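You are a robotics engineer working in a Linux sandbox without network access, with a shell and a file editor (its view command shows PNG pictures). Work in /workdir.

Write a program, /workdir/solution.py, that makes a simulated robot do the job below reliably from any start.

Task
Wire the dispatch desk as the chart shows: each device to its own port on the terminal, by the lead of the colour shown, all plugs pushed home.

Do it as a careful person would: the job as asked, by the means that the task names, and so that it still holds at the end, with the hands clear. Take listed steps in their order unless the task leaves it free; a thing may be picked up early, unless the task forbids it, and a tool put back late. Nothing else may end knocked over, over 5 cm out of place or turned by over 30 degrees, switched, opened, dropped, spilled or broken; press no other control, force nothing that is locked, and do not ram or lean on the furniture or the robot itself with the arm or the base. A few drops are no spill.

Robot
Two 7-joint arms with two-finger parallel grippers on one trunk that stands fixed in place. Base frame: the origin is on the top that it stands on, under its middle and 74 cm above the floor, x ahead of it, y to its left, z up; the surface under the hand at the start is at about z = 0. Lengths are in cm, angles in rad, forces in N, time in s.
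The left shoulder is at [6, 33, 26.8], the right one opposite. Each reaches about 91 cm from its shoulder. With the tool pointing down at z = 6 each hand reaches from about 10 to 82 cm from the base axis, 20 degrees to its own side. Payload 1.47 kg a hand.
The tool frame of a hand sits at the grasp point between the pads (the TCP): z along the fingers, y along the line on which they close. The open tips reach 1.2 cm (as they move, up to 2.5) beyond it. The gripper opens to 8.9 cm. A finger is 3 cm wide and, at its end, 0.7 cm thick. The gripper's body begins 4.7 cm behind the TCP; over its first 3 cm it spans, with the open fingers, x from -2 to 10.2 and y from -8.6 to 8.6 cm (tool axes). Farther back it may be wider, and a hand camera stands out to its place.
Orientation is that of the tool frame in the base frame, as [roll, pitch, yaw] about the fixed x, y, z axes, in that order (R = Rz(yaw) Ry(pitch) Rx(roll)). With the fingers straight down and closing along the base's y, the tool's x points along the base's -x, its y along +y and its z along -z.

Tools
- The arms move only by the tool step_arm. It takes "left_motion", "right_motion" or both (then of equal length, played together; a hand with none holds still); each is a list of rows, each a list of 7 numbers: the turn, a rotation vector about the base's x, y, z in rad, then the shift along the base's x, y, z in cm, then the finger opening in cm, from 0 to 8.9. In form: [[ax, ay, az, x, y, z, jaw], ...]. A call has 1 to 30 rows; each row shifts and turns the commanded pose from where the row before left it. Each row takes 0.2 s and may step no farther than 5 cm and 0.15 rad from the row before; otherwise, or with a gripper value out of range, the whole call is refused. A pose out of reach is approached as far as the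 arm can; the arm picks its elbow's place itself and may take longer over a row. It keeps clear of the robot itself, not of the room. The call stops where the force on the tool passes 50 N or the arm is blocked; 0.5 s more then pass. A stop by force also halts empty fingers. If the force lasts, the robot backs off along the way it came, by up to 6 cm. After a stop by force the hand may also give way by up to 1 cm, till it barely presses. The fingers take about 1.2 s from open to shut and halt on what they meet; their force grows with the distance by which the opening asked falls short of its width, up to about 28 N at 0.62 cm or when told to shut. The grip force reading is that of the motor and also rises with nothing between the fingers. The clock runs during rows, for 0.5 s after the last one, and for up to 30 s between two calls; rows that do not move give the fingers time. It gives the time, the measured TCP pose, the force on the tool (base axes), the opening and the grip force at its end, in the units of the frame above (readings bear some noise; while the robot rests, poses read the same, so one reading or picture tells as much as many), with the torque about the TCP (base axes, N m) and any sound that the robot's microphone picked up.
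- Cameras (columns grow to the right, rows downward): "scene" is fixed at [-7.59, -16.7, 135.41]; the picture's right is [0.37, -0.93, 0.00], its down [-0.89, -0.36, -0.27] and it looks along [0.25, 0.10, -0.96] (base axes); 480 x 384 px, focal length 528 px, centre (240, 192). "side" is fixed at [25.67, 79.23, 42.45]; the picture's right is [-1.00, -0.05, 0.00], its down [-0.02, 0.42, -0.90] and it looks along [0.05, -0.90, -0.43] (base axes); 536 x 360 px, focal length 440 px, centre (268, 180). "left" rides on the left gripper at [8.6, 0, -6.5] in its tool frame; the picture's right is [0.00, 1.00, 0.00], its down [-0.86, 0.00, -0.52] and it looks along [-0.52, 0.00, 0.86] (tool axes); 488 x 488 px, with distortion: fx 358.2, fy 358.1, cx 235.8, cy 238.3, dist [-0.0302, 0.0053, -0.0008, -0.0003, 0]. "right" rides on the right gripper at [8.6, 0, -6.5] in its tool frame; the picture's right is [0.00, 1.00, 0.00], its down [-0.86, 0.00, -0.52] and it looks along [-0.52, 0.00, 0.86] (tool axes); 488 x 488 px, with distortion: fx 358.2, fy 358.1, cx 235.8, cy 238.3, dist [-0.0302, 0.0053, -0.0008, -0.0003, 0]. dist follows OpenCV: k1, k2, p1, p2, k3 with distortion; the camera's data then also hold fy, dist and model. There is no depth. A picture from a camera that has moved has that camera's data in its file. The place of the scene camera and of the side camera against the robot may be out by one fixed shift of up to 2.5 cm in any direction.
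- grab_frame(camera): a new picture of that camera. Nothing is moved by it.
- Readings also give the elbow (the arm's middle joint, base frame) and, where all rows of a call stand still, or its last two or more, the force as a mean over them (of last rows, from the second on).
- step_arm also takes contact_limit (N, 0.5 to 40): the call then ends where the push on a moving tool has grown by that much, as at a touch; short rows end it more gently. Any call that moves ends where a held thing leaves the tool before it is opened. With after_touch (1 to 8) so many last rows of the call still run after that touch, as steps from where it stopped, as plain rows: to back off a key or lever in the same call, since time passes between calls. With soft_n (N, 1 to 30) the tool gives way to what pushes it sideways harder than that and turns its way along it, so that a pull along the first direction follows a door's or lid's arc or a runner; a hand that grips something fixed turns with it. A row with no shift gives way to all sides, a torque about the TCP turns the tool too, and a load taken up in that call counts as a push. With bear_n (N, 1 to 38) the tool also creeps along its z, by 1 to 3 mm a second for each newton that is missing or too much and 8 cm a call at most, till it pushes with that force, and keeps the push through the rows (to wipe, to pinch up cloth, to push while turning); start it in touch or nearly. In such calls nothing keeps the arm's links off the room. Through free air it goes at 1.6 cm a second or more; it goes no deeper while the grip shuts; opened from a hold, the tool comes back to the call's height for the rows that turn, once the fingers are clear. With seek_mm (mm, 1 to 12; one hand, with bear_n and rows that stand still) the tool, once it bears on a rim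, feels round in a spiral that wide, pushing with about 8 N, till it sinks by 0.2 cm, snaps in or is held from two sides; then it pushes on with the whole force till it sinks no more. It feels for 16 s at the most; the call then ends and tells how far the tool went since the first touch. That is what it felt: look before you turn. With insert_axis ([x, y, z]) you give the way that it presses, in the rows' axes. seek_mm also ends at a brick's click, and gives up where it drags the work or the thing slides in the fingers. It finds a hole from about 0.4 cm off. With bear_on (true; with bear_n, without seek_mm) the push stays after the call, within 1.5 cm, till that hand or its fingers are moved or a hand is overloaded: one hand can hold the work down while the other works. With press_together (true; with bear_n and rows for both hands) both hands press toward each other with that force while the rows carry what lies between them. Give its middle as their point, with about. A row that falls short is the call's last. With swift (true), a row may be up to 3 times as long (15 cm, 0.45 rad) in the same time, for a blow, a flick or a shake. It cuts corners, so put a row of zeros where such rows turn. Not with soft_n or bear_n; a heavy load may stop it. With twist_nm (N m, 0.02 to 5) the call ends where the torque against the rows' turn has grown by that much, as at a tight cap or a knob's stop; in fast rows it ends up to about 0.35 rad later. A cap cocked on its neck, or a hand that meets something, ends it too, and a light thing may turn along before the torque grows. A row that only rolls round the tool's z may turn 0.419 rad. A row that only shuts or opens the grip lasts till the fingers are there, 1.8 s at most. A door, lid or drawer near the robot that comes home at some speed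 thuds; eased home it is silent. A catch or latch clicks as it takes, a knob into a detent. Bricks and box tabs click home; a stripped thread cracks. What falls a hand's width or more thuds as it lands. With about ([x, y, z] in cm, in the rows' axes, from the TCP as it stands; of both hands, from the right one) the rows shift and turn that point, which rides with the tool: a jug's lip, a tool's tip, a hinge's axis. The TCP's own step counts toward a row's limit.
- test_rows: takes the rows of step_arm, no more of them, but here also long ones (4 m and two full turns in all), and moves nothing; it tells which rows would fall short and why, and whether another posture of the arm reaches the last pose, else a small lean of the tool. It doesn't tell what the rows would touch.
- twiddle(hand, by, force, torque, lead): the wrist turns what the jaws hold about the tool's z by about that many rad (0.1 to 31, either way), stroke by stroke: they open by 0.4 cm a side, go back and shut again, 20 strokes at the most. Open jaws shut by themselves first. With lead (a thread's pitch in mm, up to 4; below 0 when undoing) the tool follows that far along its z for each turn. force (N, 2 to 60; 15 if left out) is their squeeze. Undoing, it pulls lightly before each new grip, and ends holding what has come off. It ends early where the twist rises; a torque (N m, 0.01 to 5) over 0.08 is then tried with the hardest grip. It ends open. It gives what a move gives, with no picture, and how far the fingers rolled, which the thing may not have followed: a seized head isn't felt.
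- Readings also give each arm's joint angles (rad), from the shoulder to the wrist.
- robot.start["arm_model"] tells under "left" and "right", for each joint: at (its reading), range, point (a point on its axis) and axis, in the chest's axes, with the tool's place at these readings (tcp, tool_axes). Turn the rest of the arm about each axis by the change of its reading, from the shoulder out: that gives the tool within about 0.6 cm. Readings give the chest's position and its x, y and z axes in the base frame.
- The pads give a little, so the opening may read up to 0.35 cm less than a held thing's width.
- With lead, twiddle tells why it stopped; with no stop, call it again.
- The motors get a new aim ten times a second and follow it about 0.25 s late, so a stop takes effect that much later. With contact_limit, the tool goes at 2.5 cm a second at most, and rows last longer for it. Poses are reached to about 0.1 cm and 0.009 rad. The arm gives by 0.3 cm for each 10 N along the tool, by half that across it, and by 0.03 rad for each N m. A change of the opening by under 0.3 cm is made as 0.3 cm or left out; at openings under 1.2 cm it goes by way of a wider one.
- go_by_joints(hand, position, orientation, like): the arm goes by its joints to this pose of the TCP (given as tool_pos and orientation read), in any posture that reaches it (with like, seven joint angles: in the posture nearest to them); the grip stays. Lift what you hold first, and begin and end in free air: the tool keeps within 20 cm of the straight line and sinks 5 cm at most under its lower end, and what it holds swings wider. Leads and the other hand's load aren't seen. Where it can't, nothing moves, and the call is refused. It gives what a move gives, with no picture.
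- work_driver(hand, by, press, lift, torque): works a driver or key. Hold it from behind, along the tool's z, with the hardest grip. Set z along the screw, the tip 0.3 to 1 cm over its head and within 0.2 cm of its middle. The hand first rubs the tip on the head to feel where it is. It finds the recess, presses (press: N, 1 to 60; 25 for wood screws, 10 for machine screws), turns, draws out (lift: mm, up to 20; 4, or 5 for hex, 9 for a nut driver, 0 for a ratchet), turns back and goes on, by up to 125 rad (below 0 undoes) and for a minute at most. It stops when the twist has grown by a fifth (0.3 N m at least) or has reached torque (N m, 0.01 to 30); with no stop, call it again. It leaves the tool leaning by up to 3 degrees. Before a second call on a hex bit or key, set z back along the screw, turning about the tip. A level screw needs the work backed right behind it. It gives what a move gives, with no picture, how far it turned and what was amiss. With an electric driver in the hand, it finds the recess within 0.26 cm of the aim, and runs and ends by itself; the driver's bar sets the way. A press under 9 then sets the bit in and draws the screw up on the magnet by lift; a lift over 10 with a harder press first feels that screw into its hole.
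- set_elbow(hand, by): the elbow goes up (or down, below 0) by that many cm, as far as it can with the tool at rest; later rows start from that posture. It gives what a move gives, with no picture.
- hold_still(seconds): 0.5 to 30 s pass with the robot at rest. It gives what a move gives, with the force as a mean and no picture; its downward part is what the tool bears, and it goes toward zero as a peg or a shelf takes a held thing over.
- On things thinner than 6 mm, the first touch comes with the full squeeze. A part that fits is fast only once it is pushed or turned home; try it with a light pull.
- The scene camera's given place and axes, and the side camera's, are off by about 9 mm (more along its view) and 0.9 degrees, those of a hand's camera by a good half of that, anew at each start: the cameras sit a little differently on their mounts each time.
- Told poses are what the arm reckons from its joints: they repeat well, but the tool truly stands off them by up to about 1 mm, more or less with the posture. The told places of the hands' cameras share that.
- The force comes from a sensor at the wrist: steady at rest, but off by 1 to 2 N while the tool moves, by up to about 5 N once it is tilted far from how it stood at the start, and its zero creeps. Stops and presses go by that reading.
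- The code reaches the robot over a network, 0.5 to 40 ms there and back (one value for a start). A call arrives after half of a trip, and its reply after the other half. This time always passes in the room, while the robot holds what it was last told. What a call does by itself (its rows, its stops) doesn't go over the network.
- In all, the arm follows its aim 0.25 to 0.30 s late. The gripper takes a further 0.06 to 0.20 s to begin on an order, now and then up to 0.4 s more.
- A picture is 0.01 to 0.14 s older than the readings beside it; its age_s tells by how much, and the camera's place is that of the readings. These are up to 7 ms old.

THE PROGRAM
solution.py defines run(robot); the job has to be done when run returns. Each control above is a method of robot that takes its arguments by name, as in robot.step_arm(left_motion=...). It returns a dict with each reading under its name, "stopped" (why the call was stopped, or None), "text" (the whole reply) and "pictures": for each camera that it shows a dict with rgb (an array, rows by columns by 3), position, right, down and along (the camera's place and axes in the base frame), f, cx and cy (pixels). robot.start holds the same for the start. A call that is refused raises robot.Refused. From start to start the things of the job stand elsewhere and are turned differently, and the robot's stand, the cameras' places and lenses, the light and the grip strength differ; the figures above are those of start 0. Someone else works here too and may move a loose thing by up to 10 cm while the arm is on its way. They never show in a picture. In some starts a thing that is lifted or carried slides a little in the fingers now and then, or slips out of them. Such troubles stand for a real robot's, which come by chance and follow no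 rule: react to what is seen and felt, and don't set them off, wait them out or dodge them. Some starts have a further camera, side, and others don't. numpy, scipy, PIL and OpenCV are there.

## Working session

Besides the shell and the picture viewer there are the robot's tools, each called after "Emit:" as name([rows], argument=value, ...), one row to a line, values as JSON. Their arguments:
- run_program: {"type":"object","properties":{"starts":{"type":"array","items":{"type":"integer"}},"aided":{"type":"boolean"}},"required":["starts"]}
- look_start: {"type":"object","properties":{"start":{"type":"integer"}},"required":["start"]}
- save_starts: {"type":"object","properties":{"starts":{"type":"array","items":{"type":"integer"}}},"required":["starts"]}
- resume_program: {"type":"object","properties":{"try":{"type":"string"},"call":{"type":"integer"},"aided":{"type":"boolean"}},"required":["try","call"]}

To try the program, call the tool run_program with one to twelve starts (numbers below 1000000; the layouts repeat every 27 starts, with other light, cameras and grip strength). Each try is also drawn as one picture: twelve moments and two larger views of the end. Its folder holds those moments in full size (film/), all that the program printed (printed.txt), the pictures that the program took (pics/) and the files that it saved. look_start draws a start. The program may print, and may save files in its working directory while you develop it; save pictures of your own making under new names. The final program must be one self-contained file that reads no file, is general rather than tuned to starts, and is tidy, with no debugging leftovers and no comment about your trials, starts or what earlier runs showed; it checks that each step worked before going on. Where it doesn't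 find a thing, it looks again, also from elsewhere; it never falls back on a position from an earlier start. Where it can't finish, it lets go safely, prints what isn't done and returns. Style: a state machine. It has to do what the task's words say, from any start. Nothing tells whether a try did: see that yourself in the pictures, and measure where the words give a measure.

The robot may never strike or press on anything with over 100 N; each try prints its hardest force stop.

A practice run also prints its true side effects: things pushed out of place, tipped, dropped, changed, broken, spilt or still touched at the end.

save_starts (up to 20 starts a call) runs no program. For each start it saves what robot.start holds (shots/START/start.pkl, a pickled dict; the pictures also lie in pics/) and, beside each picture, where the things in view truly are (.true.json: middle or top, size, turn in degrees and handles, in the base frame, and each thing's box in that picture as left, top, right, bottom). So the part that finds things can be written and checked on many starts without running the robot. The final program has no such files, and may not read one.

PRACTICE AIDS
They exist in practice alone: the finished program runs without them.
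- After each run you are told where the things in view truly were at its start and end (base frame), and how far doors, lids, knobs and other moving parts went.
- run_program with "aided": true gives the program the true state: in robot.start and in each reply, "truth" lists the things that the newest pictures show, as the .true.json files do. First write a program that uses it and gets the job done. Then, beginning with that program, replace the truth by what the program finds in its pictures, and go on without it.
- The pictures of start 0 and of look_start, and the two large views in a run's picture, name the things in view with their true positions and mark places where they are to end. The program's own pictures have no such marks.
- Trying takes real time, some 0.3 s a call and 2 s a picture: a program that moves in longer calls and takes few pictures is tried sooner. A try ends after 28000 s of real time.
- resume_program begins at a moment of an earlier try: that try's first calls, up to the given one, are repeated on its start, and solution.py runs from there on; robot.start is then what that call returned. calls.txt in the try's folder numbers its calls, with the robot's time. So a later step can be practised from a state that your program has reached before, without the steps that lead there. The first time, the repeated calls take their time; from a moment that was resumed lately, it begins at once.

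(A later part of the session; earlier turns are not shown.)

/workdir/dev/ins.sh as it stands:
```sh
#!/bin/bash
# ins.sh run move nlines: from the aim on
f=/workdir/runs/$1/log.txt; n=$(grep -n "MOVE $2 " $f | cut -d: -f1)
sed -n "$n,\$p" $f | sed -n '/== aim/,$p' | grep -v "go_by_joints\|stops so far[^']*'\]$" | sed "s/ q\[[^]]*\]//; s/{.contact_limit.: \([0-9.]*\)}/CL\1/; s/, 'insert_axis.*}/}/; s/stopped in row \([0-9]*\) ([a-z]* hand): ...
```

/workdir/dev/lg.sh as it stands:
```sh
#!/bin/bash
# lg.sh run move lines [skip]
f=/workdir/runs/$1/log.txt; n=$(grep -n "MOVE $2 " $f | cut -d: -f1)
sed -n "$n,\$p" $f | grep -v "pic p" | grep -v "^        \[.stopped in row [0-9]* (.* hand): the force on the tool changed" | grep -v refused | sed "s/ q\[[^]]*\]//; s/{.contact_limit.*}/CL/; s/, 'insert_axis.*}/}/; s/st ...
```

```bash
cd /workdir && cat dev/pics.py dev/ld.py; cat src/e_leads.py
```

```text
"""pics.py cols scale [crop=x0,y0,x1,y1] run:num ... : montage of logged pictures"""
import sys,os; sys.path.insert(0,'/workdir/dev')
from ld import *
a=sys.argv[1:]; cols=int(a[0]); scale=float(a[1]); a=a[2:]; crop=None
if a[0].startswith('crop='): crop=list(map(int,a[0][5:].split(','))); a=a[1:]
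ims=[];labs=[]
for s in a:
    r,ns=s.split(':')
    for n in ns.split(','):
        f=glob.glob(f'/workdir/runs/{r}/p{int(n):03d}_*.pkl')[0]; im=bgr(f)[::-1,::-1]
        if crop: im=im[crop[1]:crop[3],crop[0]:crop[2]]
        im=np.clip((im-float(os.environ.get("LO",0)))*float(os.environ.get("GAIN",1)),0,255).astype(np.uint8)
        ims.append(np.ascontiguousarray(im)); labs.append(r.split('start')[1]+' '+f.split('/')[-1][1:-4])
montage(ims,cols,scale,'/workdir/dev/v/m.png',labels=labs)
import sys, glob, pickle, numpy as np, cv2, importlib.util
sys.path.insert(0,'/workdir/dev')
from mont import montage
def lib(extra=()):
    import types
    m = types.ModuleType('S'); sys.modules['S']=m
    src=''.join(open(f).read() for f in sorted(glob.glob('/workdir/src/*.py'))+list(extra))
    open('/tmp/S_lib.py','w').write(src)
    exec(compile(src,'/tmp/S_lib.py','exec'),m.__dict__)
    return m
def rec(f):
    d=pickle.load(open(f,'rb')); p=d['pic']
    if 'png' in p: p['rgb']=cv2.imdecode(p['png'],1)[...,::-1].copy()
    d['hand']='left' if '_left' in f else 'right' if '_right' in f else None
    return d
def bgr(f): return rec(f)['pic']['rgb'][...,::-1].copy()
def view(S,f,mount=None):
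    d=rec(f); h=d['hand']
    from scipy.spatial.transform import Rotation as R
    seat=(np.array(d['pic']['position'])-d['state'][h+'_tool_pos'])@R.from_euler('xyz',d['state'][h+'_orientation']).as_matrix()
    v=S.View(d['pic'],seat,np.zeros(6) if mount is None else mount[h],d['state'][h+'_gripper_width']); v.hand=h; v.truth=d.get('truth'); v.name=f.split('/')[-1][:-4]
    return v
def show(files,cols=4,scale=0.75,out='/workdir/dev/v/m.png'):
    montage([bgr(f) for f in files],cols,scale,out,rot=True,labels=[f.split('/')[-1][:-4] for f in files])


# ------------------------------------------------------------------------------ colours, chart

HUES = {"red": (2, 20), "yellow": (47, 20), "green": (135, 38), "blue": (220, 30)}
TINTS = {"red": (1, -0.6, -0.4), "yellow": (0.4, 0.6, -1), "green": (-0.6, 1, -0.4),
         "blue": (-0.8, -0.2, 1), "white": (0.2, 0.3, 0.5)}


def balanced(view):
    """The picture with the colour cast of its mostly grey background taken out."""
    rgb = view.rgb.astype(np.float32)
    lit = rgb[::4, ::4][rgb[::4, ::4].min(2) > 55] if rgb.min(2).max() > 55 else rgb.reshape(-1, 3) + 1
    cast = np.median(lit / lit.mean(1, keepdims=True), 0)
    return rgb / cast


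def colour_maps(view):
    """For each colour of lead, how much each pixel looks like it, from 0 to 1."""
    rgb = cv2.GaussianBlur(balanced(view), (0, 0), 0.6)
    hue = cv2.cvtColor(rgb, cv2.COLOR_RGB2HSV)[..., 0]
    saturation = (rgb.max(2) - rgb.min(2)) / (rgb.max(2) + 25)
    vivid = np.clip((saturation - 0.16) / 0.2, 0, 1)
    maps = {colour: vivid * (np.abs((hue - middle + 180) % 360 - 180) < width)
            for colour, (middle, width) in HUES.items()}
    pale = rgb.min(2)
    desk = cv2.medianBlur(np.clip(rgb.mean(2), 0, 255).astype(np.uint8), 61).astype(np.float32)
    maps["white"] = np.clip((pale / (desk + 1) - 1.06) / 0.16, 0, 1) * (1 - vivid)
    return maps


def read_chart(view, face_x):
    """The chart's coloured lines, in the order of their devices and in the order of their ports."""
    rows, cols = np.mgrid[:view.rgb.shape[0], :view.rgb.shape[1]]
    spots = view.onto_plane(np.stack([cols, rows], -1), 0, face_x + 22)
    maps = colour_maps(view)
    on_chart = (view.clear_of_fingers(0.0) > 0) & (spots[..., 2] > 3)
    tops, feet = {}, {}
    for colour in HUES:
        labels, count = ndimage.label((maps[colour] > 0.6) & on_chart)
        sizes = np.bincount(labels.ravel(), minlength=count + 1)
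        sizes[0] = 0
        line = spots[sizes[labels] >= max(40, 0.15 * sizes.max())]
        if len(line) == 0 or np.ptp(line[:, 2]) < 4:
            return None
        tops[colour] = np.median(line[line[:, 2] > line[:, 2].max() - 0.8], 0)
        feet[colour] = np.median(line[line[:, 2] < line[:, 2].min() + 0.8], 0)
    for ends in (tops, feet):
        if np.ptp([end[2] for end in ends.values()]) > 2.0:
            return None
    return [sorted(HUES, key=lambda colour: -ends[colour][1]) for ends in (tops, feet)]


def assign_colours(ports, devices, chart):
    """Give each socket its lead's colour; the round ones take the chart's one white line."""
    for sockets, order in zip((devices, ports), chart):
        others = [socket for socket in sockets if socket.kind != "round"]
        if len(others) != len(order):
            return False
        for socket in sockets:
            socket.colour = "white"
        for socket, colour in zip(others, order):
            socket.colour = colour
    kinds = {port.colour: port.kind for port in ports}
    return all(device.kind == kinds[device.colour] for device in devices)


# -------------------------------------------------------------------------------------- plugs

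@dataclass
class Plug:
    """The body of a plug; the columns of axes point along its nose, to its left and up."""
    centre: np.ndarray
    axes: np.ndarray
    quality: float = 0.0
    socket: Socket = None

    @property
    def heading(self):
        return np.arctan2(self.axes[1, 0], self.axes[0, 0])

    def changed(self, change):
        """The plug shifted and turned by a change given in its own axes."""
        return Plug(self.centre + self.axes @ change[:3],
                    self.axes @ Rotation.from_rotvec(change[3:]).as_matrix())


def seated_plug(socket):
    return Plug(socket.place - [BODY_HALF[0], 0, 0], np.eye(3), 1.0, socket)


def body_outline(plug, view):
    """Points on the outline of a plug's body in its own axes, and their normals in the picture."""
    eye = (view.place - plug.centre) @ plug.axes
    inner = BODY_HALF - BODY_ROUNDING
    points, normals = [], []
    for along in range(3):
        first, second = (along + 1) % 3, (along + 2) % 3
        for signs in ((1, 1), (1, -1), (-1, 1), (-1, -1)):
            corner, out = np.zeros(3), np.zeros(3)
            corner[[first, second]] = signs * inner[[first, second]]
            facing = signs * (eye - corner)[[first, second]]
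            if facing[0] * facing[1] >= 0:
                continue
            out[[first, second]] = signs * np.abs(facing[::-1]) / np.linalg.norm(facing)
            shares = np.linspace(-0.9, 0.9, int(10 * inner[along]) + 2)
            line = corner + BODY_ROUNDING * out + np.outer(shares * inner[along], np.eye(3)[along])
            if along == 1 and corner[0] < 0:
                line = line[np.abs(line[:, 1]) > 0.33]
            uv = view.project(plug.centre + line @ plug.axes.T)
            run = (uv[-1] - uv[0]) / max(np.linalg.norm(uv[-1] - uv[0]), 1e-6)
            normal = np.array([-run[1], run[0]])
            normal *= np.sign(normal @ (uv[0] - view.project(plug.centre)))
            points.append(line)
            normals.append(np.tile(normal, (len(line), 1)))
    return np.vstack(points), np.vstack(normals)


def fit_plug(views, colour, guess, spread):
    """Fit a plug's body to its outline in the views.

    spread says how far the guess may be out: along, across, up, roll, pitch, yaw.
    """
    spread = np.array(spread, float)
    tints = [cv2.GaussianBlur(balanced(view) @ np.float32(TINTS[colour]), (0, 0), 0.7) for view in views]
    masks = [view.clear_of_fingers(-0.03) for view in views]
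    scales = [view.focal[0] / np.linalg.norm(view.place - guess.centre) for view in views]
    trials = np.random.default_rng(0).uniform(-2, 2, (2500, 6)) * spread
    turns = Rotation.from_rotvec(trials[:, 3:]).as_matrix()
    score = np.zeros(len(trials))
    for view, tint, scale in zip(views, tints, scales):
        points, normals = (part[::2] for part in body_outline(guess, view))
        uv = view.project(guess.centre + (trials[:, None, :3] + points @ turns.transpose(0, 2, 1)) @ guess.axes.T)
        drop = sample(tint, uv - 0.22 * scale * normals, 0) - sample(tint, uv + 0.22 * scale * normals, 0)
        score += np.tanh(drop / 50).mean(1)
    change = trials[np.argmax(score / len(views) - 0.01 * np.sum((trials / spread) ** 2, 1))]
    for reach in (0.35, 0.25, 0.15):
        plug, seen = guess.changed(change), []
        for view, tint, mask, scale in zip(views, tints, masks, scales):
            points, normals = body_outline(plug, view)
            uv = view.project(plug.centre + points @ plug.axes.T)
            spots = np.arange(-1, 1.01, 0.5 / max(reach * scale, 2)) * max(reach * scale, 2)
            profile = sample(tint, uv[:, None] + spots[:, None] * normals[:, None])
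            offsets, peaks = edge_offsets(-np.gradient(profile, axis=1), spots)
            shown = sample(mask, uv, 0) > 0
            seen.append((points, uv + offsets[:, None] * normals, normals, shown, shown & (peaks > 1.2)))

        def misfit(params):
            body = guess.changed(params)
            gaps = np.concatenate([np.sum((view.project(body.centre + points @ body.axes.T) - found) * normals, 1)[good]
                                   / max(0.2 * reach * scale, 0.6)
                                   for view, scale, (points, found, normals, _, good) in zip(views, scales, seen)])
            return np.r_[np.sign(gaps) * np.sqrt(np.log1p(gaps ** 2)), params / spread]

        fit = least_squares(misfit, change, x_scale=spread, max_nfev=20)
        change = fit.x
    plug = guess.changed(change)
    plug.quality = np.sum(np.abs(fit.fun[:-6]) < 1.0) / max(sum(entry[3].sum() for entry in seen), 20)
    return plug


def fit_gripped_plug(view, colour, guess):
    """Fit a plug that sits between the fingers, where it can only slide and tilt.

    In the hand's shade a white plug is as grey as what lies behind it, so it is fitted to the
    three edges that run across it, whichever side of them is brighter.
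    """
    if colour != "white":
        return fit_plug([view], colour, guess, (0.3, 0.02, 0.25, 0.01, 0.08, 0.02))
    shade = np.log(cv2.GaussianBlur(view.rgb.astype(np.float32), (0, 0), 0.7) + 10)
    coarse, fine = np.linspace(-3, 3, 19), np.linspace(-3, 3, 49)
    trials = np.stack(np.meshgrid(coarse, 0, fine, 0, coarse, 0), -1).reshape(-1, 6)
    changes = trials * [0.3, 0, 0.25, 0, 0.09, 0]
    turns = Rotation.from_rotvec(changes[:, 3:]).as_matrix()
    contrasts = []
    for along, up in ((1.39, 0.78), (-1.44, 0.74), (-1.43, -0.75)):
        edge = np.array([(along, sign * aside, up) for sign in (1, -1) for aside in (0.43, 0.5, 0.58, 0.65)])
        uv = view.project(guess.centre + (changes[:, None, :3] + edge @ turns.transpose(0, 2, 1)) @ guess.axes.T)
        step = np.linalg.norm([np.mean(sample(channel, uv + [0, 1.5]) - sample(channel, uv - [0, 1.5]), 1)
                               for channel in cv2.split(shade)], axis=0)
        contrasts.append(step / (step + 0.08))
    best = np.argmax(np.sum(contrasts, 0) - 0.15 * np.log1p(trials ** 2 / 2).sum(1))
    plug = guess.changed(changes[best] - [0, 0, 0.08, 0, 0, 0])
    plug.quality = np.mean(contrasts, 0)[best]
    return plug


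# -------------------------------------------------------------------------------------- leads

@dataclass(eq=False)
class Lead:
    """A lead as seen: the plugs for its left and right socket, the way between them, and what lies on it."""
    colour: str
    plugs: list
    path: np.ndarray
    under: set = field(default_factory=set)

    @property
    def loose_ends(self):
        return [end for end in (0, 1) if self.plugs[end].socket is None]

    @property
    def seated_ends(self):
        return [end for end in (0, 1) if self.plugs[end].socket is not None]

    @property
    def length(self):
        return np.linalg.norm(np.diff(self.path, axis=0), axis=1).sum()

    @cached_property
    def nodes(self):
        return resampled(self.path[:, :2], count=NODES)

    @cached_property
    def solid(self):
        """Points all along the cable and round the plugs' bodies."""
        rim = np.array([(along, aside, 0.6) for along in np.linspace(-1.3, 2.3, 7) for aside in (-0.6, 0.6)])
        return np.vstack([self.path, *(plug.centre + rim @ plug.axes.T for plug in self.plugs)])


def cable_offset(view, colour, spot):
    """The sideways shift that brings a spot (x, y, heading) onto the cable, or None if none is near."""
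    across = np.arange(-1.0, 1.01, 0.1)
    points = (np.r_[spot[:2], 0.3] + np.linspace(-1.2, 1.2, 9)[:, None, None] * unit(spot[2])
              + across[:, None] * unit(spot[2] + np.pi / 2))
    shown = sample(colour_maps(view)[colour], view.project(points))
    if np.mean(shown.max(1) > 0.4) < 0.7:
        return None
    return np.average(across, weights=shown.sum(0)) * unit(spot[2] + np.pi / 2)


class DeskMap:
    """The desk top from above, pieced together from views, as one map for each colour."""

    CELL = 0.1

    def __init__(self, views, row):
        self.views = views
        self.origin = np.array([-8.0, row.middle - 75.0])
        self.grid = np.stack(np.meshgrid(np.arange(580), np.arange(1500), indexing="ij"), -1) * self.CELL + self.origin
        self.maps = [colour_maps(view) for view in views]
        self.masks = [self.desk_mask(view, row) for view in views]
        self.cables, self.source = self.layer(CABLE_RADIUS)
        self.bodies, _ = self.layer(1.3)

    @staticmethod
    def desk_mask(view, row):
        """Where the view shows the desk rather than the fingers, the devices or the robot's feet."""
        mask = view.clear_of_fingers()
        ring = np.array([unit(angle) for angle in np.linspace(0, 2 * np.pi, 16)])
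        solids = [np.stack(np.meshgrid([row.face_x - 0.15, row.face_x + 25], row.span, [0, 12]), -1).reshape(-1, 3)]
        for foot, radius in FEET:
            solids.append(np.vstack([np.r_[foot, z] + (radius + 0.4) * ring for z in range(0, 33, 4)]))
        for corners in solids:
            corners = corners[(corners - view.place) @ view.axes[2] > 3]
            if len(corners) > 2:
                local = (corners - view.place) @ view.axes.T
                uv = local[:, :2] / local[:, 2:] * view.focal * 0.99 + view.centre
                cv2.fillConvexPoly(mask, cv2.convexHull(uv.astype(np.int32)), 0)
        return mask

    def layer(self, height):
        """The colour maps on a level plane, each spot taken from the view nearest to it."""
        layers = {colour: np.zeros(self.grid.shape[:2], np.float32) for colour in COLOURS}
        source, nearest = np.full(self.grid.shape[:2], -1), np.full(self.grid.shape[:2], np.inf)
        for index, (view, maps, mask) in enumerate(zip(self.views, self.maps, self.masks)):
            strip = np.s_[:, slice(*np.searchsorted(self.grid[0, :, 1], view.place[1] + np.array([-32, 32])))]
            points = np.concatenate([self.grid[strip], np.full(self.grid[strip].shape[:2] + (1,), height)], 2)
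            if points.size == 0:
                continue
            uv = view.project(points).astype(np.float32)
            distance = np.linalg.norm(points - view.place, axis=2)
            better = (cv2.remap(mask, uv, None, cv2.INTER_NEAREST) > 0) & (distance < nearest[strip])
            nearest[strip][better], source[strip][better] = distance[better], index
            for colour in COLOURS:
                layers[colour][strip][better] = cv2.remap(maps[colour], uv, None, cv2.INTER_LINEAR)[better]
        return layers, source

    def at(self, layer, points, order=1):
        return sample(layer, ((points[..., :2] - self.origin) / self.CELL)[..., ::-1], order)

    def loose_plugs(self, colour, seated):
        """Blobs of a plug's size and colour, the best first, fitted but not yet pointed."""
        layer = self.bodies[colour]
        blur = cv2.GaussianBlur(layer, (0, 0), 0.7 / self.CELL)
        body = np.stack(np.meshgrid(np.linspace(-1.4, 1.4, 15), np.linspace(-0.7, 0.7, 8)), -1).reshape(-1, 2)
        shifts = np.stack(np.meshgrid(*[np.linspace(-0.8, 0.8, 9)] * 2), -1).reshape(-1, 2)
        headings = np.radians(np.arange(0, 180, 10))
        turned = np.array([body @ spin("z", heading)[:2, :2].T for heading in headings])
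        beside = np.array([(body[:15] * [1, 0] + [0, side]) @ spin("z", heading)[:2, :2].T
                           for heading in headings for side in (1.5, -1.5)]).reshape(len(headings), -1, 2)
        blobs = []
        for spot in self.grid[(blur > 0.36) & (blur == cv2.dilate(blur, np.ones((25, 25))))]:
            centres = (spot + shifts)[:, None, None]
            score = self.at(layer, centres + turned).mean(2) - 0.5 * self.at(layer, centres + beside).mean(2)
            shift, turn = np.unravel_index(score.argmax(), score.shape)
            centre = np.r_[spot + shifts[shift], BODY_HALF[2]]
            if score.max() > 0.45 and all(np.linalg.norm((centre - plug.centre)[:2]) > 3.5 for plug in seated):
                blobs.append((score.max(), Plug(centre, spin("z", headings[turn]))))
        plugs = []
        for score, guess in sorted(blobs, key=lambda blob: -blob[0])[:4]:
            plug = fit_plug(self.views_of(guess.centre), colour, guess, (0.2, 0.2, 0.12, 0.02, 0.06, 0.08))
            plug.quality = (plug.quality + score) / 2
            if plug.quality > 0.45 and all(np.linalg.norm(plug.centre - other.centre) > 1.4 for other in plugs):
                plugs.append(plug)
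        return sorted(plugs, key=lambda plug: -plug.quality)

    def views_of(self, point):
        """The two nearest views that show a point."""
        def rank(view):
            return np.linalg.norm(view.place - point) + 100 * (sample(view.clear_of_fingers(0.4), view.project(point[None]), 0)[0] == 0)
        return sorted(self.views, key=rank)[:2]

    def heights(self, points, seated):
        """How high a cable runs at the points, given its seated plugs."""
        heights = np.full(points.shape[:-1], CABLE_RADIUS)
        for plug in seated:
            distance = np.linalg.norm(points - plug.centre[:2] + [BOOT_END, 0], axis=-1)
            heights = np.maximum(heights, plug.centre[2] * np.exp(-(distance / SAG_LENGTH) ** 2))
        return heights

    def shown(self, colour, points):
        """How much points in space look like a colour, each in the view that is nearest to it."""
        sources, values = self.at(self.source, points, 0), np.zeros(len(points))
        for index, view in enumerate(self.views):
            values[sources == index] = sample(self.maps[index][colour], view.project(points[sources == index]))
        return values

    def trace(self, colour, seated, start, end=None):
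        """The cable's way from start to end or as far as it shows, and the share of it that shows."""
        own = cv2.resize(self.cables[colour], None, fx=0.5, fy=0.5, interpolation=cv2.INTER_AREA)
        grid = self.grid[::2, ::2] + self.CELL / 2
        heights = self.heights(grid, seated)
        aloft = heights > CABLE_RADIUS
        own[aloft] = self.shown(colour, np.c_[grid[aloft], heights[aloft]])
        hidden = np.max([*self.cables.values(), self.source < 0], 0)[::2, ::2]
        cost = 1 / (0.03 + 0.12 * hidden + own)
        index = np.arange(cost.size).reshape(cost.shape)
        links = [(index[:-1], index[1:], 1.0), (index[:, :-1], index[:, 1:], 1.0),
                 (index[:-1, :-1], index[1:, 1:], 1.414), (index[:-1, 1:], index[1:, :-1], 1.414)]
        heads, tails = (np.concatenate([link[side].ravel() for link in links]) for side in (0, 1))
        lengths = np.concatenate([np.full(link[0].size, link[2]) for link in links])
        graph = sparse.csr_matrix((lengths * (cost.flat[heads] + cost.flat[tails]), (heads, tails)), (cost.size,) * 2)

        def cell(point):
            return np.ravel_multi_index(((point[:2] - self.origin) / (2 * self.CELL)).astype(int), cost.shape, "clip")

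        first = cell(start)
        costs, before = dijkstra(graph, False, first, return_predecessors=True)
        before[first] = first
        steps, ancestor = (index.ravel() != first) * 1, before
        for _ in range(10):
            steps, ancestor = steps + steps[ancestor], ancestor[ancestor]
        nodes = [np.argmax(steps * (own.ravel() > 0.5) * (costs < 6 * steps)) if end is None else cell(end)]
        while nodes[-1] != first:
            nodes.append(before[nodes[-1]])
        path = ndimage.gaussian_filter1d(grid.reshape(-1, 2)[nodes[::-1]], 2.5, axis=0, mode="nearest")
        return resampled(path, 0.2), np.mean(own.flat[nodes] > 0.3)

    def find_lead(self, colour, sockets):
        """The lead that belongs in the two sockets, or None. A plug that is hidden is guessed, with quality 0."""
        seated = [seated_plug(socket) for socket in sockets if socket.filled]
        plugs = seated + (self.loose_plugs(colour, seated) if len(seated) < 2 else [])
        ends = [plug.centre - BOOT_END * plug.axes[:, 0] * (plug.socket is not None) for plug in plugs]
        for other in [*range(1, len(plugs)), None] if plugs else []:
            path, shown = self.trace(colour, seated, ends[0], None if other is None else ends[other])
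            if shown > 0.6 and len(path) > 80:
                break
        else:
            return None
        if other is None:
            heading = np.arctan2(*(path[-1] - path[-12])[::-1])
            plugs = [plugs[0], Plug(np.r_[path[-1], BODY_HALF[2]], spin("z", heading))]
        else:
            plugs = [plugs[0], plugs[other]]
        path = np.c_[path, self.heights(path, seated)]
        if plugs[0].socket is sockets[1] or (not seated and plugs[0].centre[1] < plugs[1].centre[1]):
            plugs, path = plugs[::-1], path[::-1]
        under = {other for other in COLOURS if other != colour and np.any(
            (self.shown(colour, path) < 0.3) & (self.shown(other, path) > 0.6))}
        for plug, way in zip(plugs, (path, path[::-1])):
            if not plug.socket:
                way[:, 2] = np.maximum(way[:, 2], plug.centre[2] * np.exp(-(0.2 * np.arange(len(way)) / 7) ** 2))
                if (way[18] - plug.centre)[:2] @ plug.axes[:2, 0] > 0:
                    plug.axes = plug.axes * [-1, -1, 1]
        first, last = (10 if plug.socket else 20 for plug in plugs)
        boots = [plug.centre - BOOT_END * plug.axes[:, 0] for plug in plugs]
        path = np.vstack([plugs[0].centre, boots[0], path[first:-last], boots[1], plugs[1].centre])
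        return Lead(colour, plugs, resampled(path, 0.25), under)


def resampled(path, spacing=None, count=None):
    """A path with evenly spaced points: about spacing apart, or so many."""
    run = np.r_[0, np.cumsum(np.linalg.norm(np.diff(path, axis=0), axis=1))]
    marks = np.linspace(0, run[-1], count or max(2, int(round(run[-1] / spacing)) + 1))
    return np.stack([np.interp(marks, run, column) for column in path.T], 1)
```

```bash
cd /workdir && python3 dev/pics.py 3 0.8 025_start43:97,104,118,125,132,139
```

```text
(no output)
```

View /workdir/dev/v/m.png

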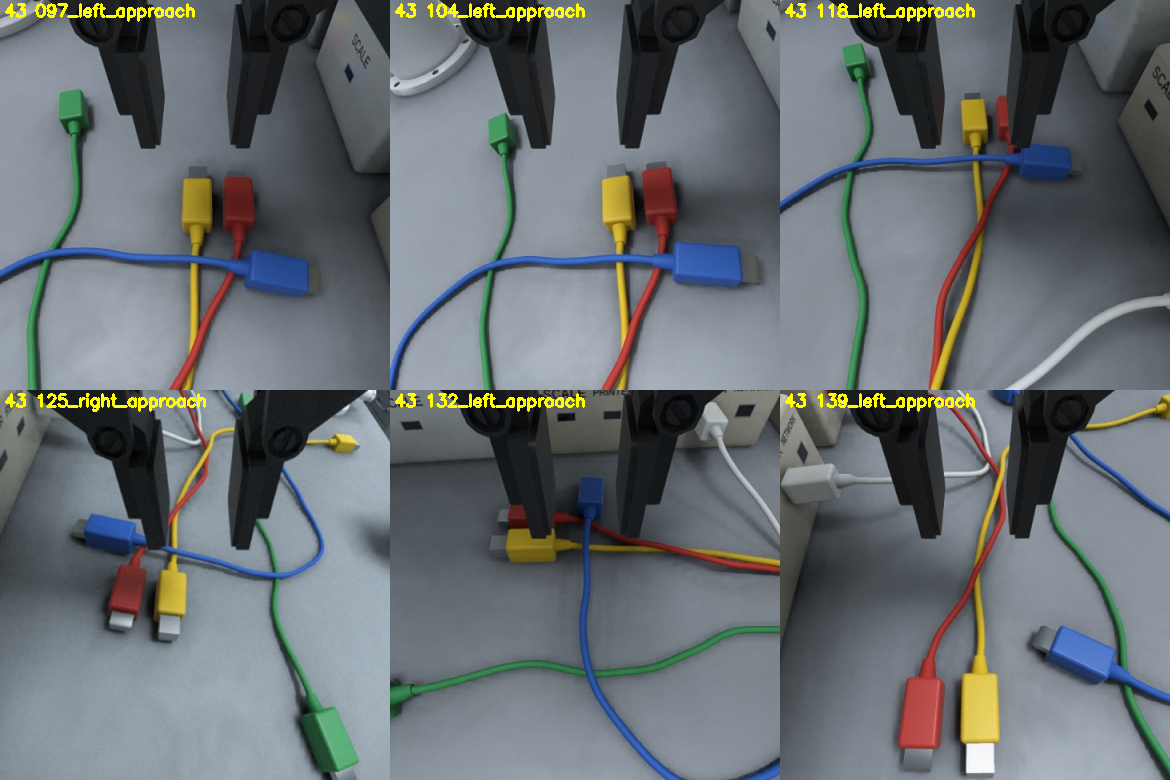

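```bash
cd /workdir && python3 dev/seq.py 025_start43 26 46 3 0.28 && grep -E "MOVE" runs/025_start43/log.txt | cut -c1-150 | sed 's/style.*//' | sed -n 33,50p
```

```text
   MOVE 33 yIR cost -1.89 way [[16.0, -4.0, -160.0], [22.0, -16.0, -107.0], [28.0, -28.0, -53.0], [33.0, -39.0, 0.0]] 
   MOVE 34 bcR cost -2.79 way [[24.0, -1.0, -96.0], [16.0, -6.0, -124.0]] 
   MOVE 35 bpL cost -2.33 way [[31.0, 10.0, 35.0], [31.0, 48.0, 35.0]] 
   MOVE 36 bcL cost -7.88 way [[29.0, 6.0, 93.0], [15.0, 14.0, 93.0]] 
   MOVE 37 bcL cost -6.51 way [[29.0, 6.0, -86.0], [15.0, 14.0, -86.0]] 
   MOVE 38 bpL cost -1.65 way [[31.0, 35.0, 32.0], [31.0, 25.0, 3.0]] 
   MOVE 39 bpR cost -1.60 way [[30.0, 25.0, -21.0], [30.0, 20.0, -21.0]] 
   MOVE 40 bcL cost -1.19 way [[21.0, 8.0, 131.0], [12.0, 13.0, 102.0]] 
   MOVE 41 gIR cost -0.93 way [[21.0, -11.0, -86.0], [25.0, -6.0, -57.0], [29.0, -0.0, -29.0], [33.0, 5.0, 0.0]] 
   MOVE 42 bIL cost -2.27 way [[30.0, 21.0, -60.0], [31.0, 25.0, -40.0], [32.0, 28.0, -20.0], [33.0, 32.0, 0.0]] 
   MOVE 43 bIL cost -3.28 way [[31.0, 4.0, -21.0], [32.0, 3.0, -14.0], [33.0, 3.0, -7.0], [33.0, 2.0, 0.0]] 
   MOVE 44 yIL cost -0.36 way [[24.0, -5.0, 96.0], [27.0, -6.0, 64.0], [30.0, -8.0, 32.0], [33.0, -9.0, 0.0]] 
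   MOVE 45 gIL cost -5.83 way [[34.0, 7.0, 13.0], [34.0, 7.0, 9.0], [34.0, 6.0, 4.0], [33.0, 5.0, 0.0]] 
   MOVE 46 gIR cost -5.15 way [[34.0, 7.0, 13.0], [34.0, 7.0, 8.0], [34.0, 6.0, 4.0], [33.0, 5.0, 0.0]] 
   MOVE 47 gIL cost -3.96 way [[34.0, 7.0, 14.0], [34.0, 7.0, 9.0], [34.0, 6.0, 5.0], [33.0, 5.0, 0.0]] 
   MOVE 48 gIR cost -3.23 way [[34.0, 7.0, 12.0], [34.0, 7.0, 8.0], [34.0, 6.0, 4.0], [33.0, 5.0, 0.0]] 
   MOVE 49 gIL cost -2.05 way [[34.0, 7.0, 12.0], [34.0, 7.0, 8.0], [34.0, 6.0, 4.0], [33.0, 5.0, 0.0]] 
   MOVE 50 gIR cost -1.28 way [[34.0, 7.0, 10.0], [34.0, 7.0, 6.0], [34.0, 6.0, 3.0], [33.0, 5.0, 0.0]] 
```

View /workdir/dev/v/m.png

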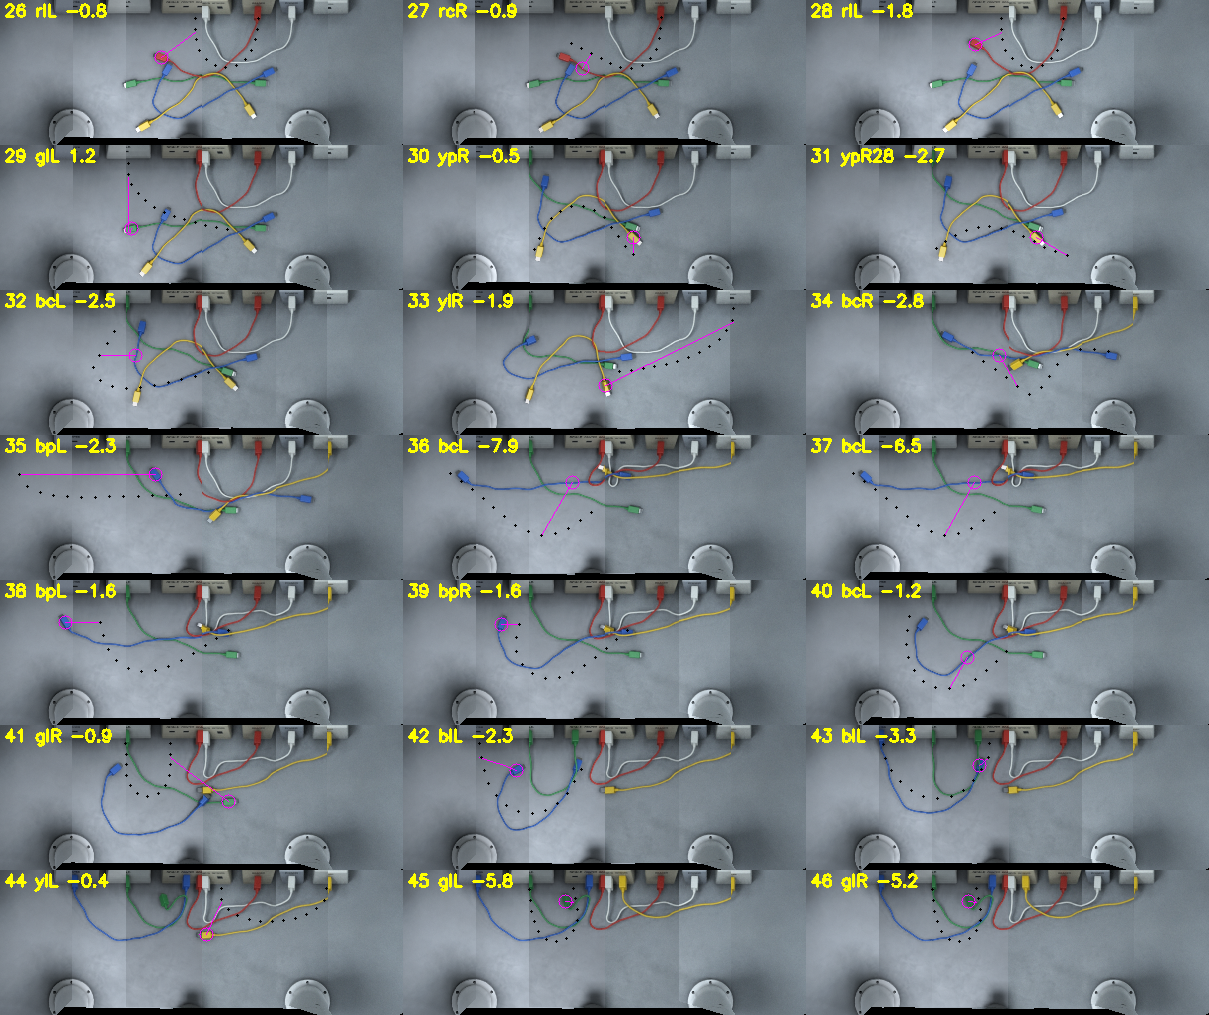

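```bash
cd /workdir && W=190 dev/ins.sh 025_start43 41 16; echo ....; W=190 dev/lg.sh 025_start43 43 36; grep -n "pop" runs/025_start43/log.txt | cut -c1-200
```

```text
....
MOVE 43 bIL cost -3.28 way [[31.0, 4.0, -21.0], [32.0, 3.0, -14.0], [33.0, 3.0, -7.0], [33.0, 2.0, 0.0]]
== approach
#1095 [1735.3] l [30.09, 4.75, 10.18] h-21.3 l11.9 r0.1 F[-0.4, -1.6, 0.8] w2.6 
fit blue q0.90 [31.14  4.27  1.01] d [ 0.05 -0.09  0.14] [-0.56  2.3  -0.11]
== grip
#1097 [1739.5] l [30.08, 4.65, 3.12] h-21.3 l11.9 r0.0 F[-0.5, -1.5, 0.9] w2.6 CL
#1098 [1740.8] l [30.09, 4.66, 3.11] h-21.3 l11.9 r0.1 F[-0.4, -1.2, 1.1] w1.67 
#1099 [1741.8] l [30.08, 4.66, 3.11] h-21.3 l11.9 r0.1 F[-0.5, -1.2, 1.0] w1.67 
== carry
#1100 [1742.9] l [30.09, 4.59, 3.69] h-21.3 l11.9 r0.0 F[-1.3, -1.4, 0.2] w1.67 
#1101 [1747.1] l [32.38, 1.74, 8.1] h-0.3 l11.8 r-0.1 F[-1.3, -0.9, -0.1] w1.67 CL
== aim
#1102 [1749.0] l [32.0, 1.7, 5.36] h-0.1 l20.0 r0.0 F[-0.6, -1.6, 0.8] w1.67 CL
fit blue q0.64 [33.41  1.67  3.43] d [-0.02 -0.03 -0.03] [ 0.1  -2.24 -0.05]
== insert
#1104 [1751.0] l [34.9, 1.71, 5.42] h-0.2 l18.0 r-0.1 F[-2.1, -1.5, 0.1] w1.67 CL
#1105 [1758.0] l [35.87, 1.7, 5.92] h-0.4 l9.2 r-0.2 F[-1.6, -2.2, -0.6] w1.67 {'bear_n': 25, 'seek_mm': 5} STOP5 it sank and bears again, or is held from two sides; the commanded pose is no
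['the left tool went since the first touch: [0.74, -0.05, 0.56]', 'STOP5 it sank and bears again, or is held from two sides; the commanded pose is now the measured one']
#1106 [1763.1] l [36.5, 1.64, 5.58] h-0.9 l7.4 r0.5 F[-1.9, -1.9, 0.4] w1.73 CL STOP23 touch
['heard: snap', "STOP23 touch
== release
#1107 [1764.6] l [36.43, 1.66, 5.55] h-0.8 l7.4 r0.5 F[-3.0, -1.4, 0.2] w2.39 
#1108 [1765.3] l [36.44, 1.66, 5.55] h-0.8 l7.4 r0.5 F[-3.0, -1.5, 0.2] w2.39 
#1109 [1767.1] l [35.81, 2.12, 11.45] h-0.7 l5.9 r0.9 F[-7.2, -0.2, -11.6] w2.39 
== look
#1110 [1768.2] l [36.43, 1.69, 25.0] h-0.9 l7.4 r0.5 F[-0.6, -1.2, 0.1] w2.39 
['heard: pop']
#1111 [1769.5] go_by_jointsl [25.02, 9.53, 26.99] h-0.2 l-19.7 r0.0 F[-0.3, -1.5, 0.5] w2.39 {'hand': 'left', 'position': [24.978012786897324, 9.551272382179931, 27.0], 'like': [np.float64(0
#1112 [1771.5] go_by_jointsr [24.97, -16.39, 26.97] h-0.0 l-20.1 r-0.0 F[-0.4, 1.0, -1.3] w8.87 {'hand': 'right', 'position': [24.978012786897324, -16.44872761782007, 27.0], 'like': [np.floa
#1113 [1773.0] l [25.01, 9.54, 26.98] h-0.1 l-19.8 r0.1 F[-0.2, -1.6, 0.6] w8.87 
#1113 [1773.0] r [24.99, -16.46, 26.98] h-0.1 l-20.1 r0.1 F[-0.3, 0.6, -1.3] w8.87 
#1116 [1774.4] l [24.98, 26.62, 26.98] h-0.0 l-20.0 r-0.2 F[-0.2, -1.4, 0.5] w8.87 
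#1116 [1774.4] r [24.94, -33.46, 26.95] h-16.8 l-20.3 r0.2 F[-0.2, 0.3, -1.7] w8.87 
#1119 [1776.2] l [24.97, 43.58, 27.0] h44.3 l-20.0 r-0.3 F[-0.1, -1.5, 0.5] w8.87 
#1119 [1776.2] r [24.97, -50.47, 26.95] h-57.6 l-20.3 r0.2 F[-0.5, 0.2, -1.5] w8.87 
leads [('red', 36.7, [], '', [1.0, 1.0]), ('yellow', 40.1, [0], '', [0.8, 1.0]), ('green', 33.9, [], {'blue'}, [1.0, 1.0]), ('blue', 47.4, [], {'green'}, [1.0, 1.0]), ('white', 40.2, [], {'r
1657:        ['heard: pop']bash: dev/ins.sh: Permission denied
```

```bash
cd /workdir && n=$(grep -n "MOVE 43 " runs/025_start43/log.txt | cut -d: -f1); sed -n "$n,\$p" runs/025_start43/log.txt | grep -E "pic p|MOVE|fit" | grep -v _look | head -24 | cut -c1-140
```

```text
   MOVE 43 bIL cost -3.28 way [[31.0, 4.0, -21.0], [32.0, 3.0, -14.0], [33.0, 3.0, -7.0], [33.0, 2.0, 0.0]] style {'lean': 0.21, 'floor': 0.
   pic p319_left_approach
   fit blue q0.90 [31.14  4.27  1.01] d [ 0.05 -0.09  0.14] [-0.56  2.3  -0.11]
   pic p320_left_aim
   fit blue q0.64 [33.41  1.67  3.43] d [-0.02 -0.03 -0.03] [ 0.1  -2.24 -0.05]
   MOVE 44 yIL cost -0.36 way [[24.0, -5.0, 96.0], [27.0, -6.0, 64.0], [30.0, -8.0, 32.0], [33.0, -9.0, 0.0]] style {'lean': 0.21, 'floor': 
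   pic p327_left_approach
   fit yellow q1.00 [24.37 -4.77  0.77] d [0.   0.12 0.15] [ 0.4   1.36 -1.83]
   pic p328_left_aim
   fit yellow q1.00 [33.49 -9.14  3.26] d [ 0.02  0.01 -0.07] [-0.17 -0.8   0.13]
   pic p329_left_check
   fit blue q1.00 [37.43 31.59  3.41] d [-0.05  0.04  0.04] [ 0.16  2.28 -1.19]
   pic p330_left_check
   fit green q1.00 [37.42 16.93  3.36] d [-0.06 -0.17 -0.03] [0.16 1.37 4.12]
   pic p331_left_check
   fit green q0.00 [37.48  5.31  3.39] d [-0.  0.  0.] [0. 0. 0.]
   pic p332_left_check
   fit green q0.00 [37.48  5.31  3.39] d [-0.  0.  0.] [0. 0. 0.]
   pic p333_left_check
   fit blue q1.00 [37.52  1.71  3.38] d [0.04 0.01 0.04] [ 0.2   1.21 -0.67]
   pic p334_right_check
   fit red q1.00 [37.41 -1.92  3.35] d [-0.07 -0.02  0.01] [-0.22  1.38 -1.04]
   pic p335_right_check
   fit white q0.97 [37.35 -5.6   3.38] d [-0.13 -0.09  0.07] [0.88 1.08 0.63]
```

```bash
cd /workdir && chmod +x dev/*.sh; n=$(grep -n "MOVE 45 " runs/025_start43/log.txt | cut -d: -f1); sed -n "$n,\$p" runs/025_start43/log.txt | grep -E "pic p|MOVE|fit" | grep -v _look | head -12 | cut -c1-140; python3 dev/pics.py 3 0.8 025_start43:319,320,331,332,346,353
```

```text
   MOVE 45 gIL cost -5.83 way [[34.0, 7.0, 13.0], [34.0, 7.0, 9.0], [34.0, 6.0, 4.0], [33.0, 5.0, 0.0]] style {'lean': 0.21, 'floor': 0.1, '
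   pic p346_left_approach
   fit green q0.31 [34.36  7.35  0.93] d [ 0.57 -0.12  0.13] [  0.03   1.41 -11.97]
   MOVE 46 gIR cost -5.15 way [[34.0, 7.0, 13.0], [34.0, 7.0, 8.0], [34.0, 6.0, 4.0], [33.0, 5.0, 0.0]] style {'lean': 0.21, 'floor': 0.1, '
   pic p353_right_approach
   fit green q0.31 [34.26  7.32  0.89] d [ 0.39 -0.12  0.08] [ -0.05   2.66 -10.91]
   MOVE 47 gIL cost -3.96 way [[34.0, 7.0, 14.0], [34.0, 7.0, 9.0], [34.0, 6.0, 5.0], [33.0, 5.0, 0.0]] style {'lean': 0.21, 'floor': 0.1, '
   pic p360_left_approach
   fit green q0.34 [34.33  7.36  0.9 ] d [ 0.46 -0.12  0.11] [  0.01   1.55 -13.26]
   MOVE 48 gIR cost -3.23 way [[34.0, 7.0, 12.0], [34.0, 7.0, 8.0], [34.0, 6.0, 4.0], [33.0, 5.0, 0.0]] style {'lean': 0.21, 'floor': 0.1, '
   pic p367_right_approach
   fit green q0.29 [34.27  7.29  0.84] d [ 0.42 -0.14  0.09] [ -0.1    2.67 -11.05]
```

View /workdir/dev/v/m.png

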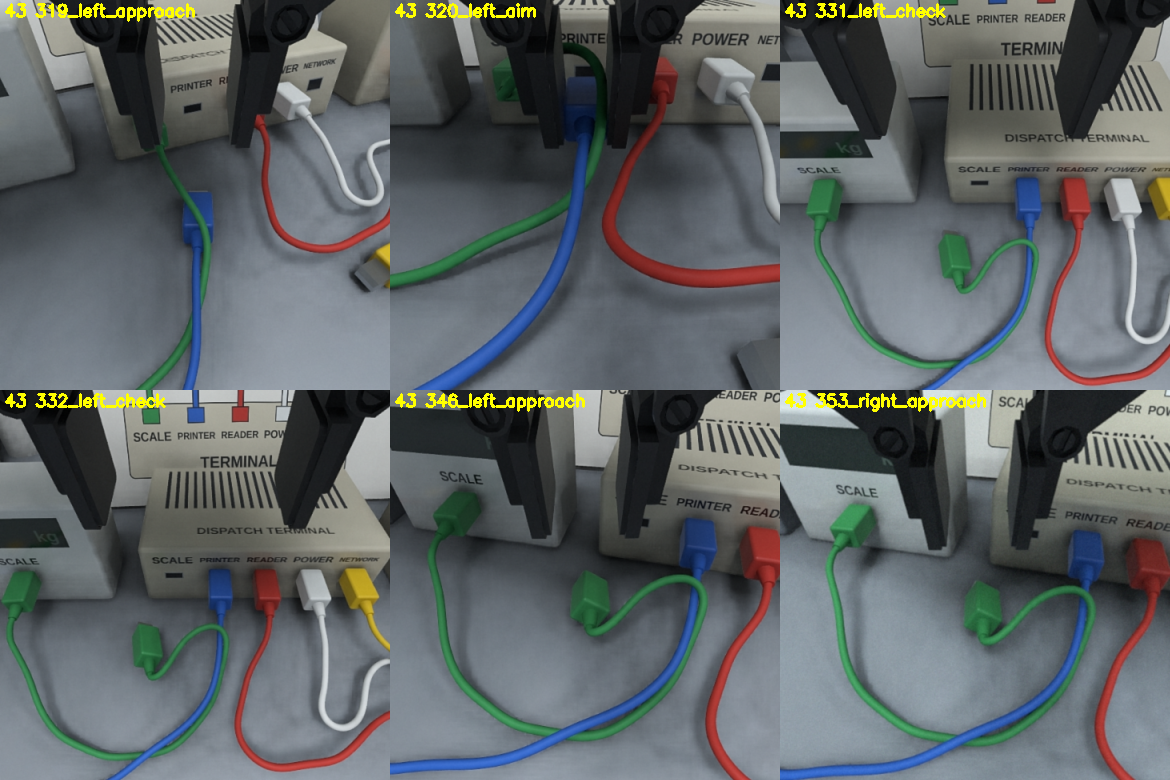

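```bash
cd /workdir && cat dev/t_move.py dev/mock.sh; sed -n 1,80p dev/t_plan.py; for r in runs/025_*; do echo $r $(tail -1 $r/printed.txt | cut -c1-600); done
```

```text
"""t_move.py RUN MOVE [code]: the best moves that the present planner finds in a logged state"""
import sys,time; sys.path.insert(0,'/workdir/dev')
from seq import *
S=lib(); np.set_printoptions(precision=0,suppress=True,linewidth=200)
d,row,leads=load(S,f'/workdir/runs/{sys.argv[1]}/m{int(sys.argv[2]):02d}.pkl')
for l in leads:
    for p in l.plugs: p.quality=1.0
keep=lambda m:True
exec(sys.argv[3] if len(sys.argv)>3 else '')
t=time.time(); ms=[m for m in S.Planner(row,leads,[]).moves() if keep(m)]; seen=set()
for m in ms:
    tag=f"{m.lead.colour[0]}{'I' if m.socket else 'T' if m.turn_for else 'p' if m.plug else 'c'}{m.hand[0].upper()}"; key=(tag,tuple(m.spot[:2].round()))
    if key not in seen and len(seen)<10: seen.add(key); print(tag,'%.2f'%m.cost,(m.way*[1,1,57.3]).round().tolist(),'roll %.0f lift %.1f'%(np.degrees(m.style.get('roll',0)),m.lift))
print('%.1fs'%(time.time()-t))
# mock.sh name 'patch code'
export OMP_NUM_THREADS=1 OPENBLAS_NUM_THREADS=1 PATCH="$2"; cd /workdir
(python3 dev/t_plan.py $(seq 0 2 26) > /tmp/$1.a 2>&1 &  python3 dev/t_plan.py $(seq 1 2 25) > /tmp/$1.b 2>&1; wait); cat /tmp/$1.a /tmp/$1.b | sort -n > /tmp/$1.txt; grep moves /tmp/$1.txt
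import sys,time; sys.path.insert(0,'dev')
from data import *
S=lib(); np.set_printoptions(precision=1,suppress=True,linewidth=200)
LAY=pickle.load(open('dev/lay.pkl','rb')); exec(os.environ.get('PATCH',''))
def plot(row,leads,mv=None,res=0.3):
    im=np.full((int(44/res),int(130/res),3),90,np.uint8); px=lambda p:(int((row.middle+65-p[1])/res),int((43-p[0])/res))
    cv2.rectangle(im,px((39,row.span[1])),px((43,row.span[0])),(160,160,160),-1)
    for f,r in S.FEET: cv2.circle(im,px(f),int(r/res),(200,200,200),1)
    for l in sorted(leads,key=lambda l:-len(l.under)):
        cv2.polylines(im,[np.array([px(p) for p in l.path])],False,COL[l.colour],1,cv2.LINE_AA)
        for p in l.plugs: cv2.line(im,px(p.centre-1.2*p.axes[:,0]),px(p.centre+1.2*p.axes[:,0]),COL[l.colour],4)
    if mv is not None:
        cv2.polylines(im,[np.array([px(p) for p in mv.way])],False,(255,0,255),1)
        cv2.polylines(im,[np.array([px(p) for p in mv.shape])],False,(0,0,0),1)
    return im
def apply(row,leads,mv):
    l=mv.lead; sh=mv.shape.copy(); plugs=[]
    for e in (0,1):
        d=sh[0]-sh[1] if e==0 else sh[-1]-sh[-2]
        p=l.plugs[e] if l.plugs[e].socket else S.Plug(np.r_[sh[-e],0.8],S.spin('z',np.arctan2(d[1],d[0])),1.0)
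        if mv.socket is row.of(l.colour)[e]:
            p=S.seated_plug(mv.socket); w=np.clip(1-np.abs(np.arange(13)-12*e)/7,0,1); sh+=w[:,None]*(p.centre[:2]-sh[-e])
        plugs.append(p)
    path=S.resampled(sh,0.25); run=.25*np.arange(len(path)); h=np.full(len(path),.2)
    for p,d in zip(plugs,(run,run[::-1])): h=np.maximum(h,p.centre[2]*np.exp(-(d/10)**2))
    old=l; l=S.Lead(l.colour,plugs,np.c_[path,h],l.under); leads[[x is old for x in leads].index(True)]=l
    for o in leads:
        if o is l: continue
        cross=S.cKDTree(o.path[:,:2]).query(path)[0].min()<0.4
        if not cross: l.under.discard(o.colour); o.under.discard(l.colour)
        elif o.colour not in l.under: o.under.add(l.colour)
def buried(leads):
    n=''
    for l in leads:
        for o in leads:
            if l.loose_ends and o.seated_ends and o.colour in l.under:
                c=l.path[S.cKDTree(o.path[:,:2]).query(l.path[:,:2])[0]<0.5]
                if len(c): n+='*' if c[:,0].max()>28 else '.'
    return n
if __name__=='__main__':
    ims=[]; tot=bur=0
    for i in map(int,sys.argv[1:]):
        row,leads=LAY[i]; out=[]; t=time.time(); sb=[]
        for k in range(30):
            ms=S.Planner(row,leads,sb).moves()
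            if not ms: break
            m=ms[0]; ims.append(plot(row,leads,m)); apply(row,leads,m); b=buried(leads); tot+=1; bur+=b.count('*')
            if not m.socket: sb.append(S.Setback(m,0.2,False))
            out.append(f"{m.lead.colour[0]}{'I' if m.socket else 'p' if m.plug else 'c'}{abs(round(np.degrees(m.style.get('roll',0)))) or ''}{'(%.1f)'%m.cost if m.cost>0.3 else ''}{b}")
        ims.append(plot(row,leads)); print(i,' '.join(out),'%.0fs'%(time.time()-t),flush=True)
    print('moves',tot,'buried',bur)
    if len(sys.argv)<4: montage(ims[:40],4,1.0,'dev/v/m.png',labels=range(99))
runs/025_start34 wpL16 ypR bIL bIR gIL gIR yIR yIL rIR rIL !nosnap !check>press !press>check !check>press !press>check !check>press !press>check wIR wIL clock 828 real 2519
runs/025_start35 gcR wpR16 bpL22 gpR !grip>release rpL22 rpL bIL bIR rIL ypR16 rIL !insert>aim !plan>plan gpR22 gpL22 gIL gIR wpR wIR wIL yIR yIL clock 1140 real 3242
runs/025_start37 bIL bIR wIL wIR !plan>plan gpL16 yIR yIL rIR rIL gIL gIR clock 668 real 2098
runs/025_start39 bpL16 wIR bIL wIL bIL rIR ycL rIL !grip>release rcR rIL gIL gIR ypL16 yIR yIL clock 840 real 2546
runs/025_start40 wcR ypR28 rpL rpL16 bIL bIR wIR wIL yIR yIL !grip>release ycR yIL gIR !stop gIL gIR rIR rIL clock 936 real 2694
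runs/025_start43 gpL22 rpR16 bcR wpR28 wcR ypR bcL wIR wIL rIR ypR !grip>release ypL !grip>release ypL16 !grip>release ypR !grip>release ycL !grip>release ypR16 !grip>release bcL ycL !grip>release ycR ypL28 !grip>release ypL28 !grip>release ycR !grip>release ypL16 !grip>release ycL !grip>release ypL rIL !grip>release rcR rIL gIL ypR !grip>release ypR28 !grip>release bcL yIR bcR bpL bcL !grip>release bcL bpL bpR bcL gIR bIL bIL yIL gIL !approach>look gIR !approach>look gIL !approach>look gIR !approach>look gIL !approach>look gIR !approach>look gIL !approach>look gIR !approach>look gIL !approach>look gIR !approa
runs/025_start44 wpL16 rpR16 rpR bIL bIR gpR gIL rIL gIR rIR yIR yIR wIR wIL clock 852 real 2419
runs/025_start53 bpL16 rcR gpR ycR !plan>plan gpR gIL gIR bIL bIR rIR rIL wIR wIR yIR yIL clock 886 real 2765
runs/025_start57 bcR !plan>plan !plan>plan rIR !nosnap !check>press !press>check !check>press !press>check !check>press !press>check bcL rIL wpR16 wIR bcR wIL !nosnap !check>press !press>check yIR bIL bIR gIL gIR yIL clock 955 real 3172
runs/025_start60 gpR16 bpL16 bpR wIL wIL rIR rIL bIL bIR !plan>plan gpL16 gIL gIR ypR22 yIR yIL clock 827 real 2377
runs/025_start72 rpL16 bpR16 wIR bpL16 wIL !nosnap !check>press !press>check bpL22 bpR16 bcR bpR22 bcR bpR bcR bpR16 bcL bpR22 bpL16 bpR22 !grip>release bpR22 bpL !grip>release bpL !grip>release bpL16 !grip>release bcR !grip>release bpL16 !grip>release bpR16 gpL bpR bpR22 gcL bpR bpR16 bpL bpR28 ypR16 gpR16 rIR ycL ypR ypR rIL bIL bIR !stop bIR !stop bIL !stop bIR !stop bcR bIR yIR yIL gIL gIR clock 2352 real 7127
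runs/025_start74 rcL rpL16 wpL wcR bpL28 gpR16 rcR bIL bIR gIL gIR rIR rIL wIR !plan>plan wIL !nosnap !check>press !press>check yIR ypR16 ypR16 yIL clock 1079 real 3154
```

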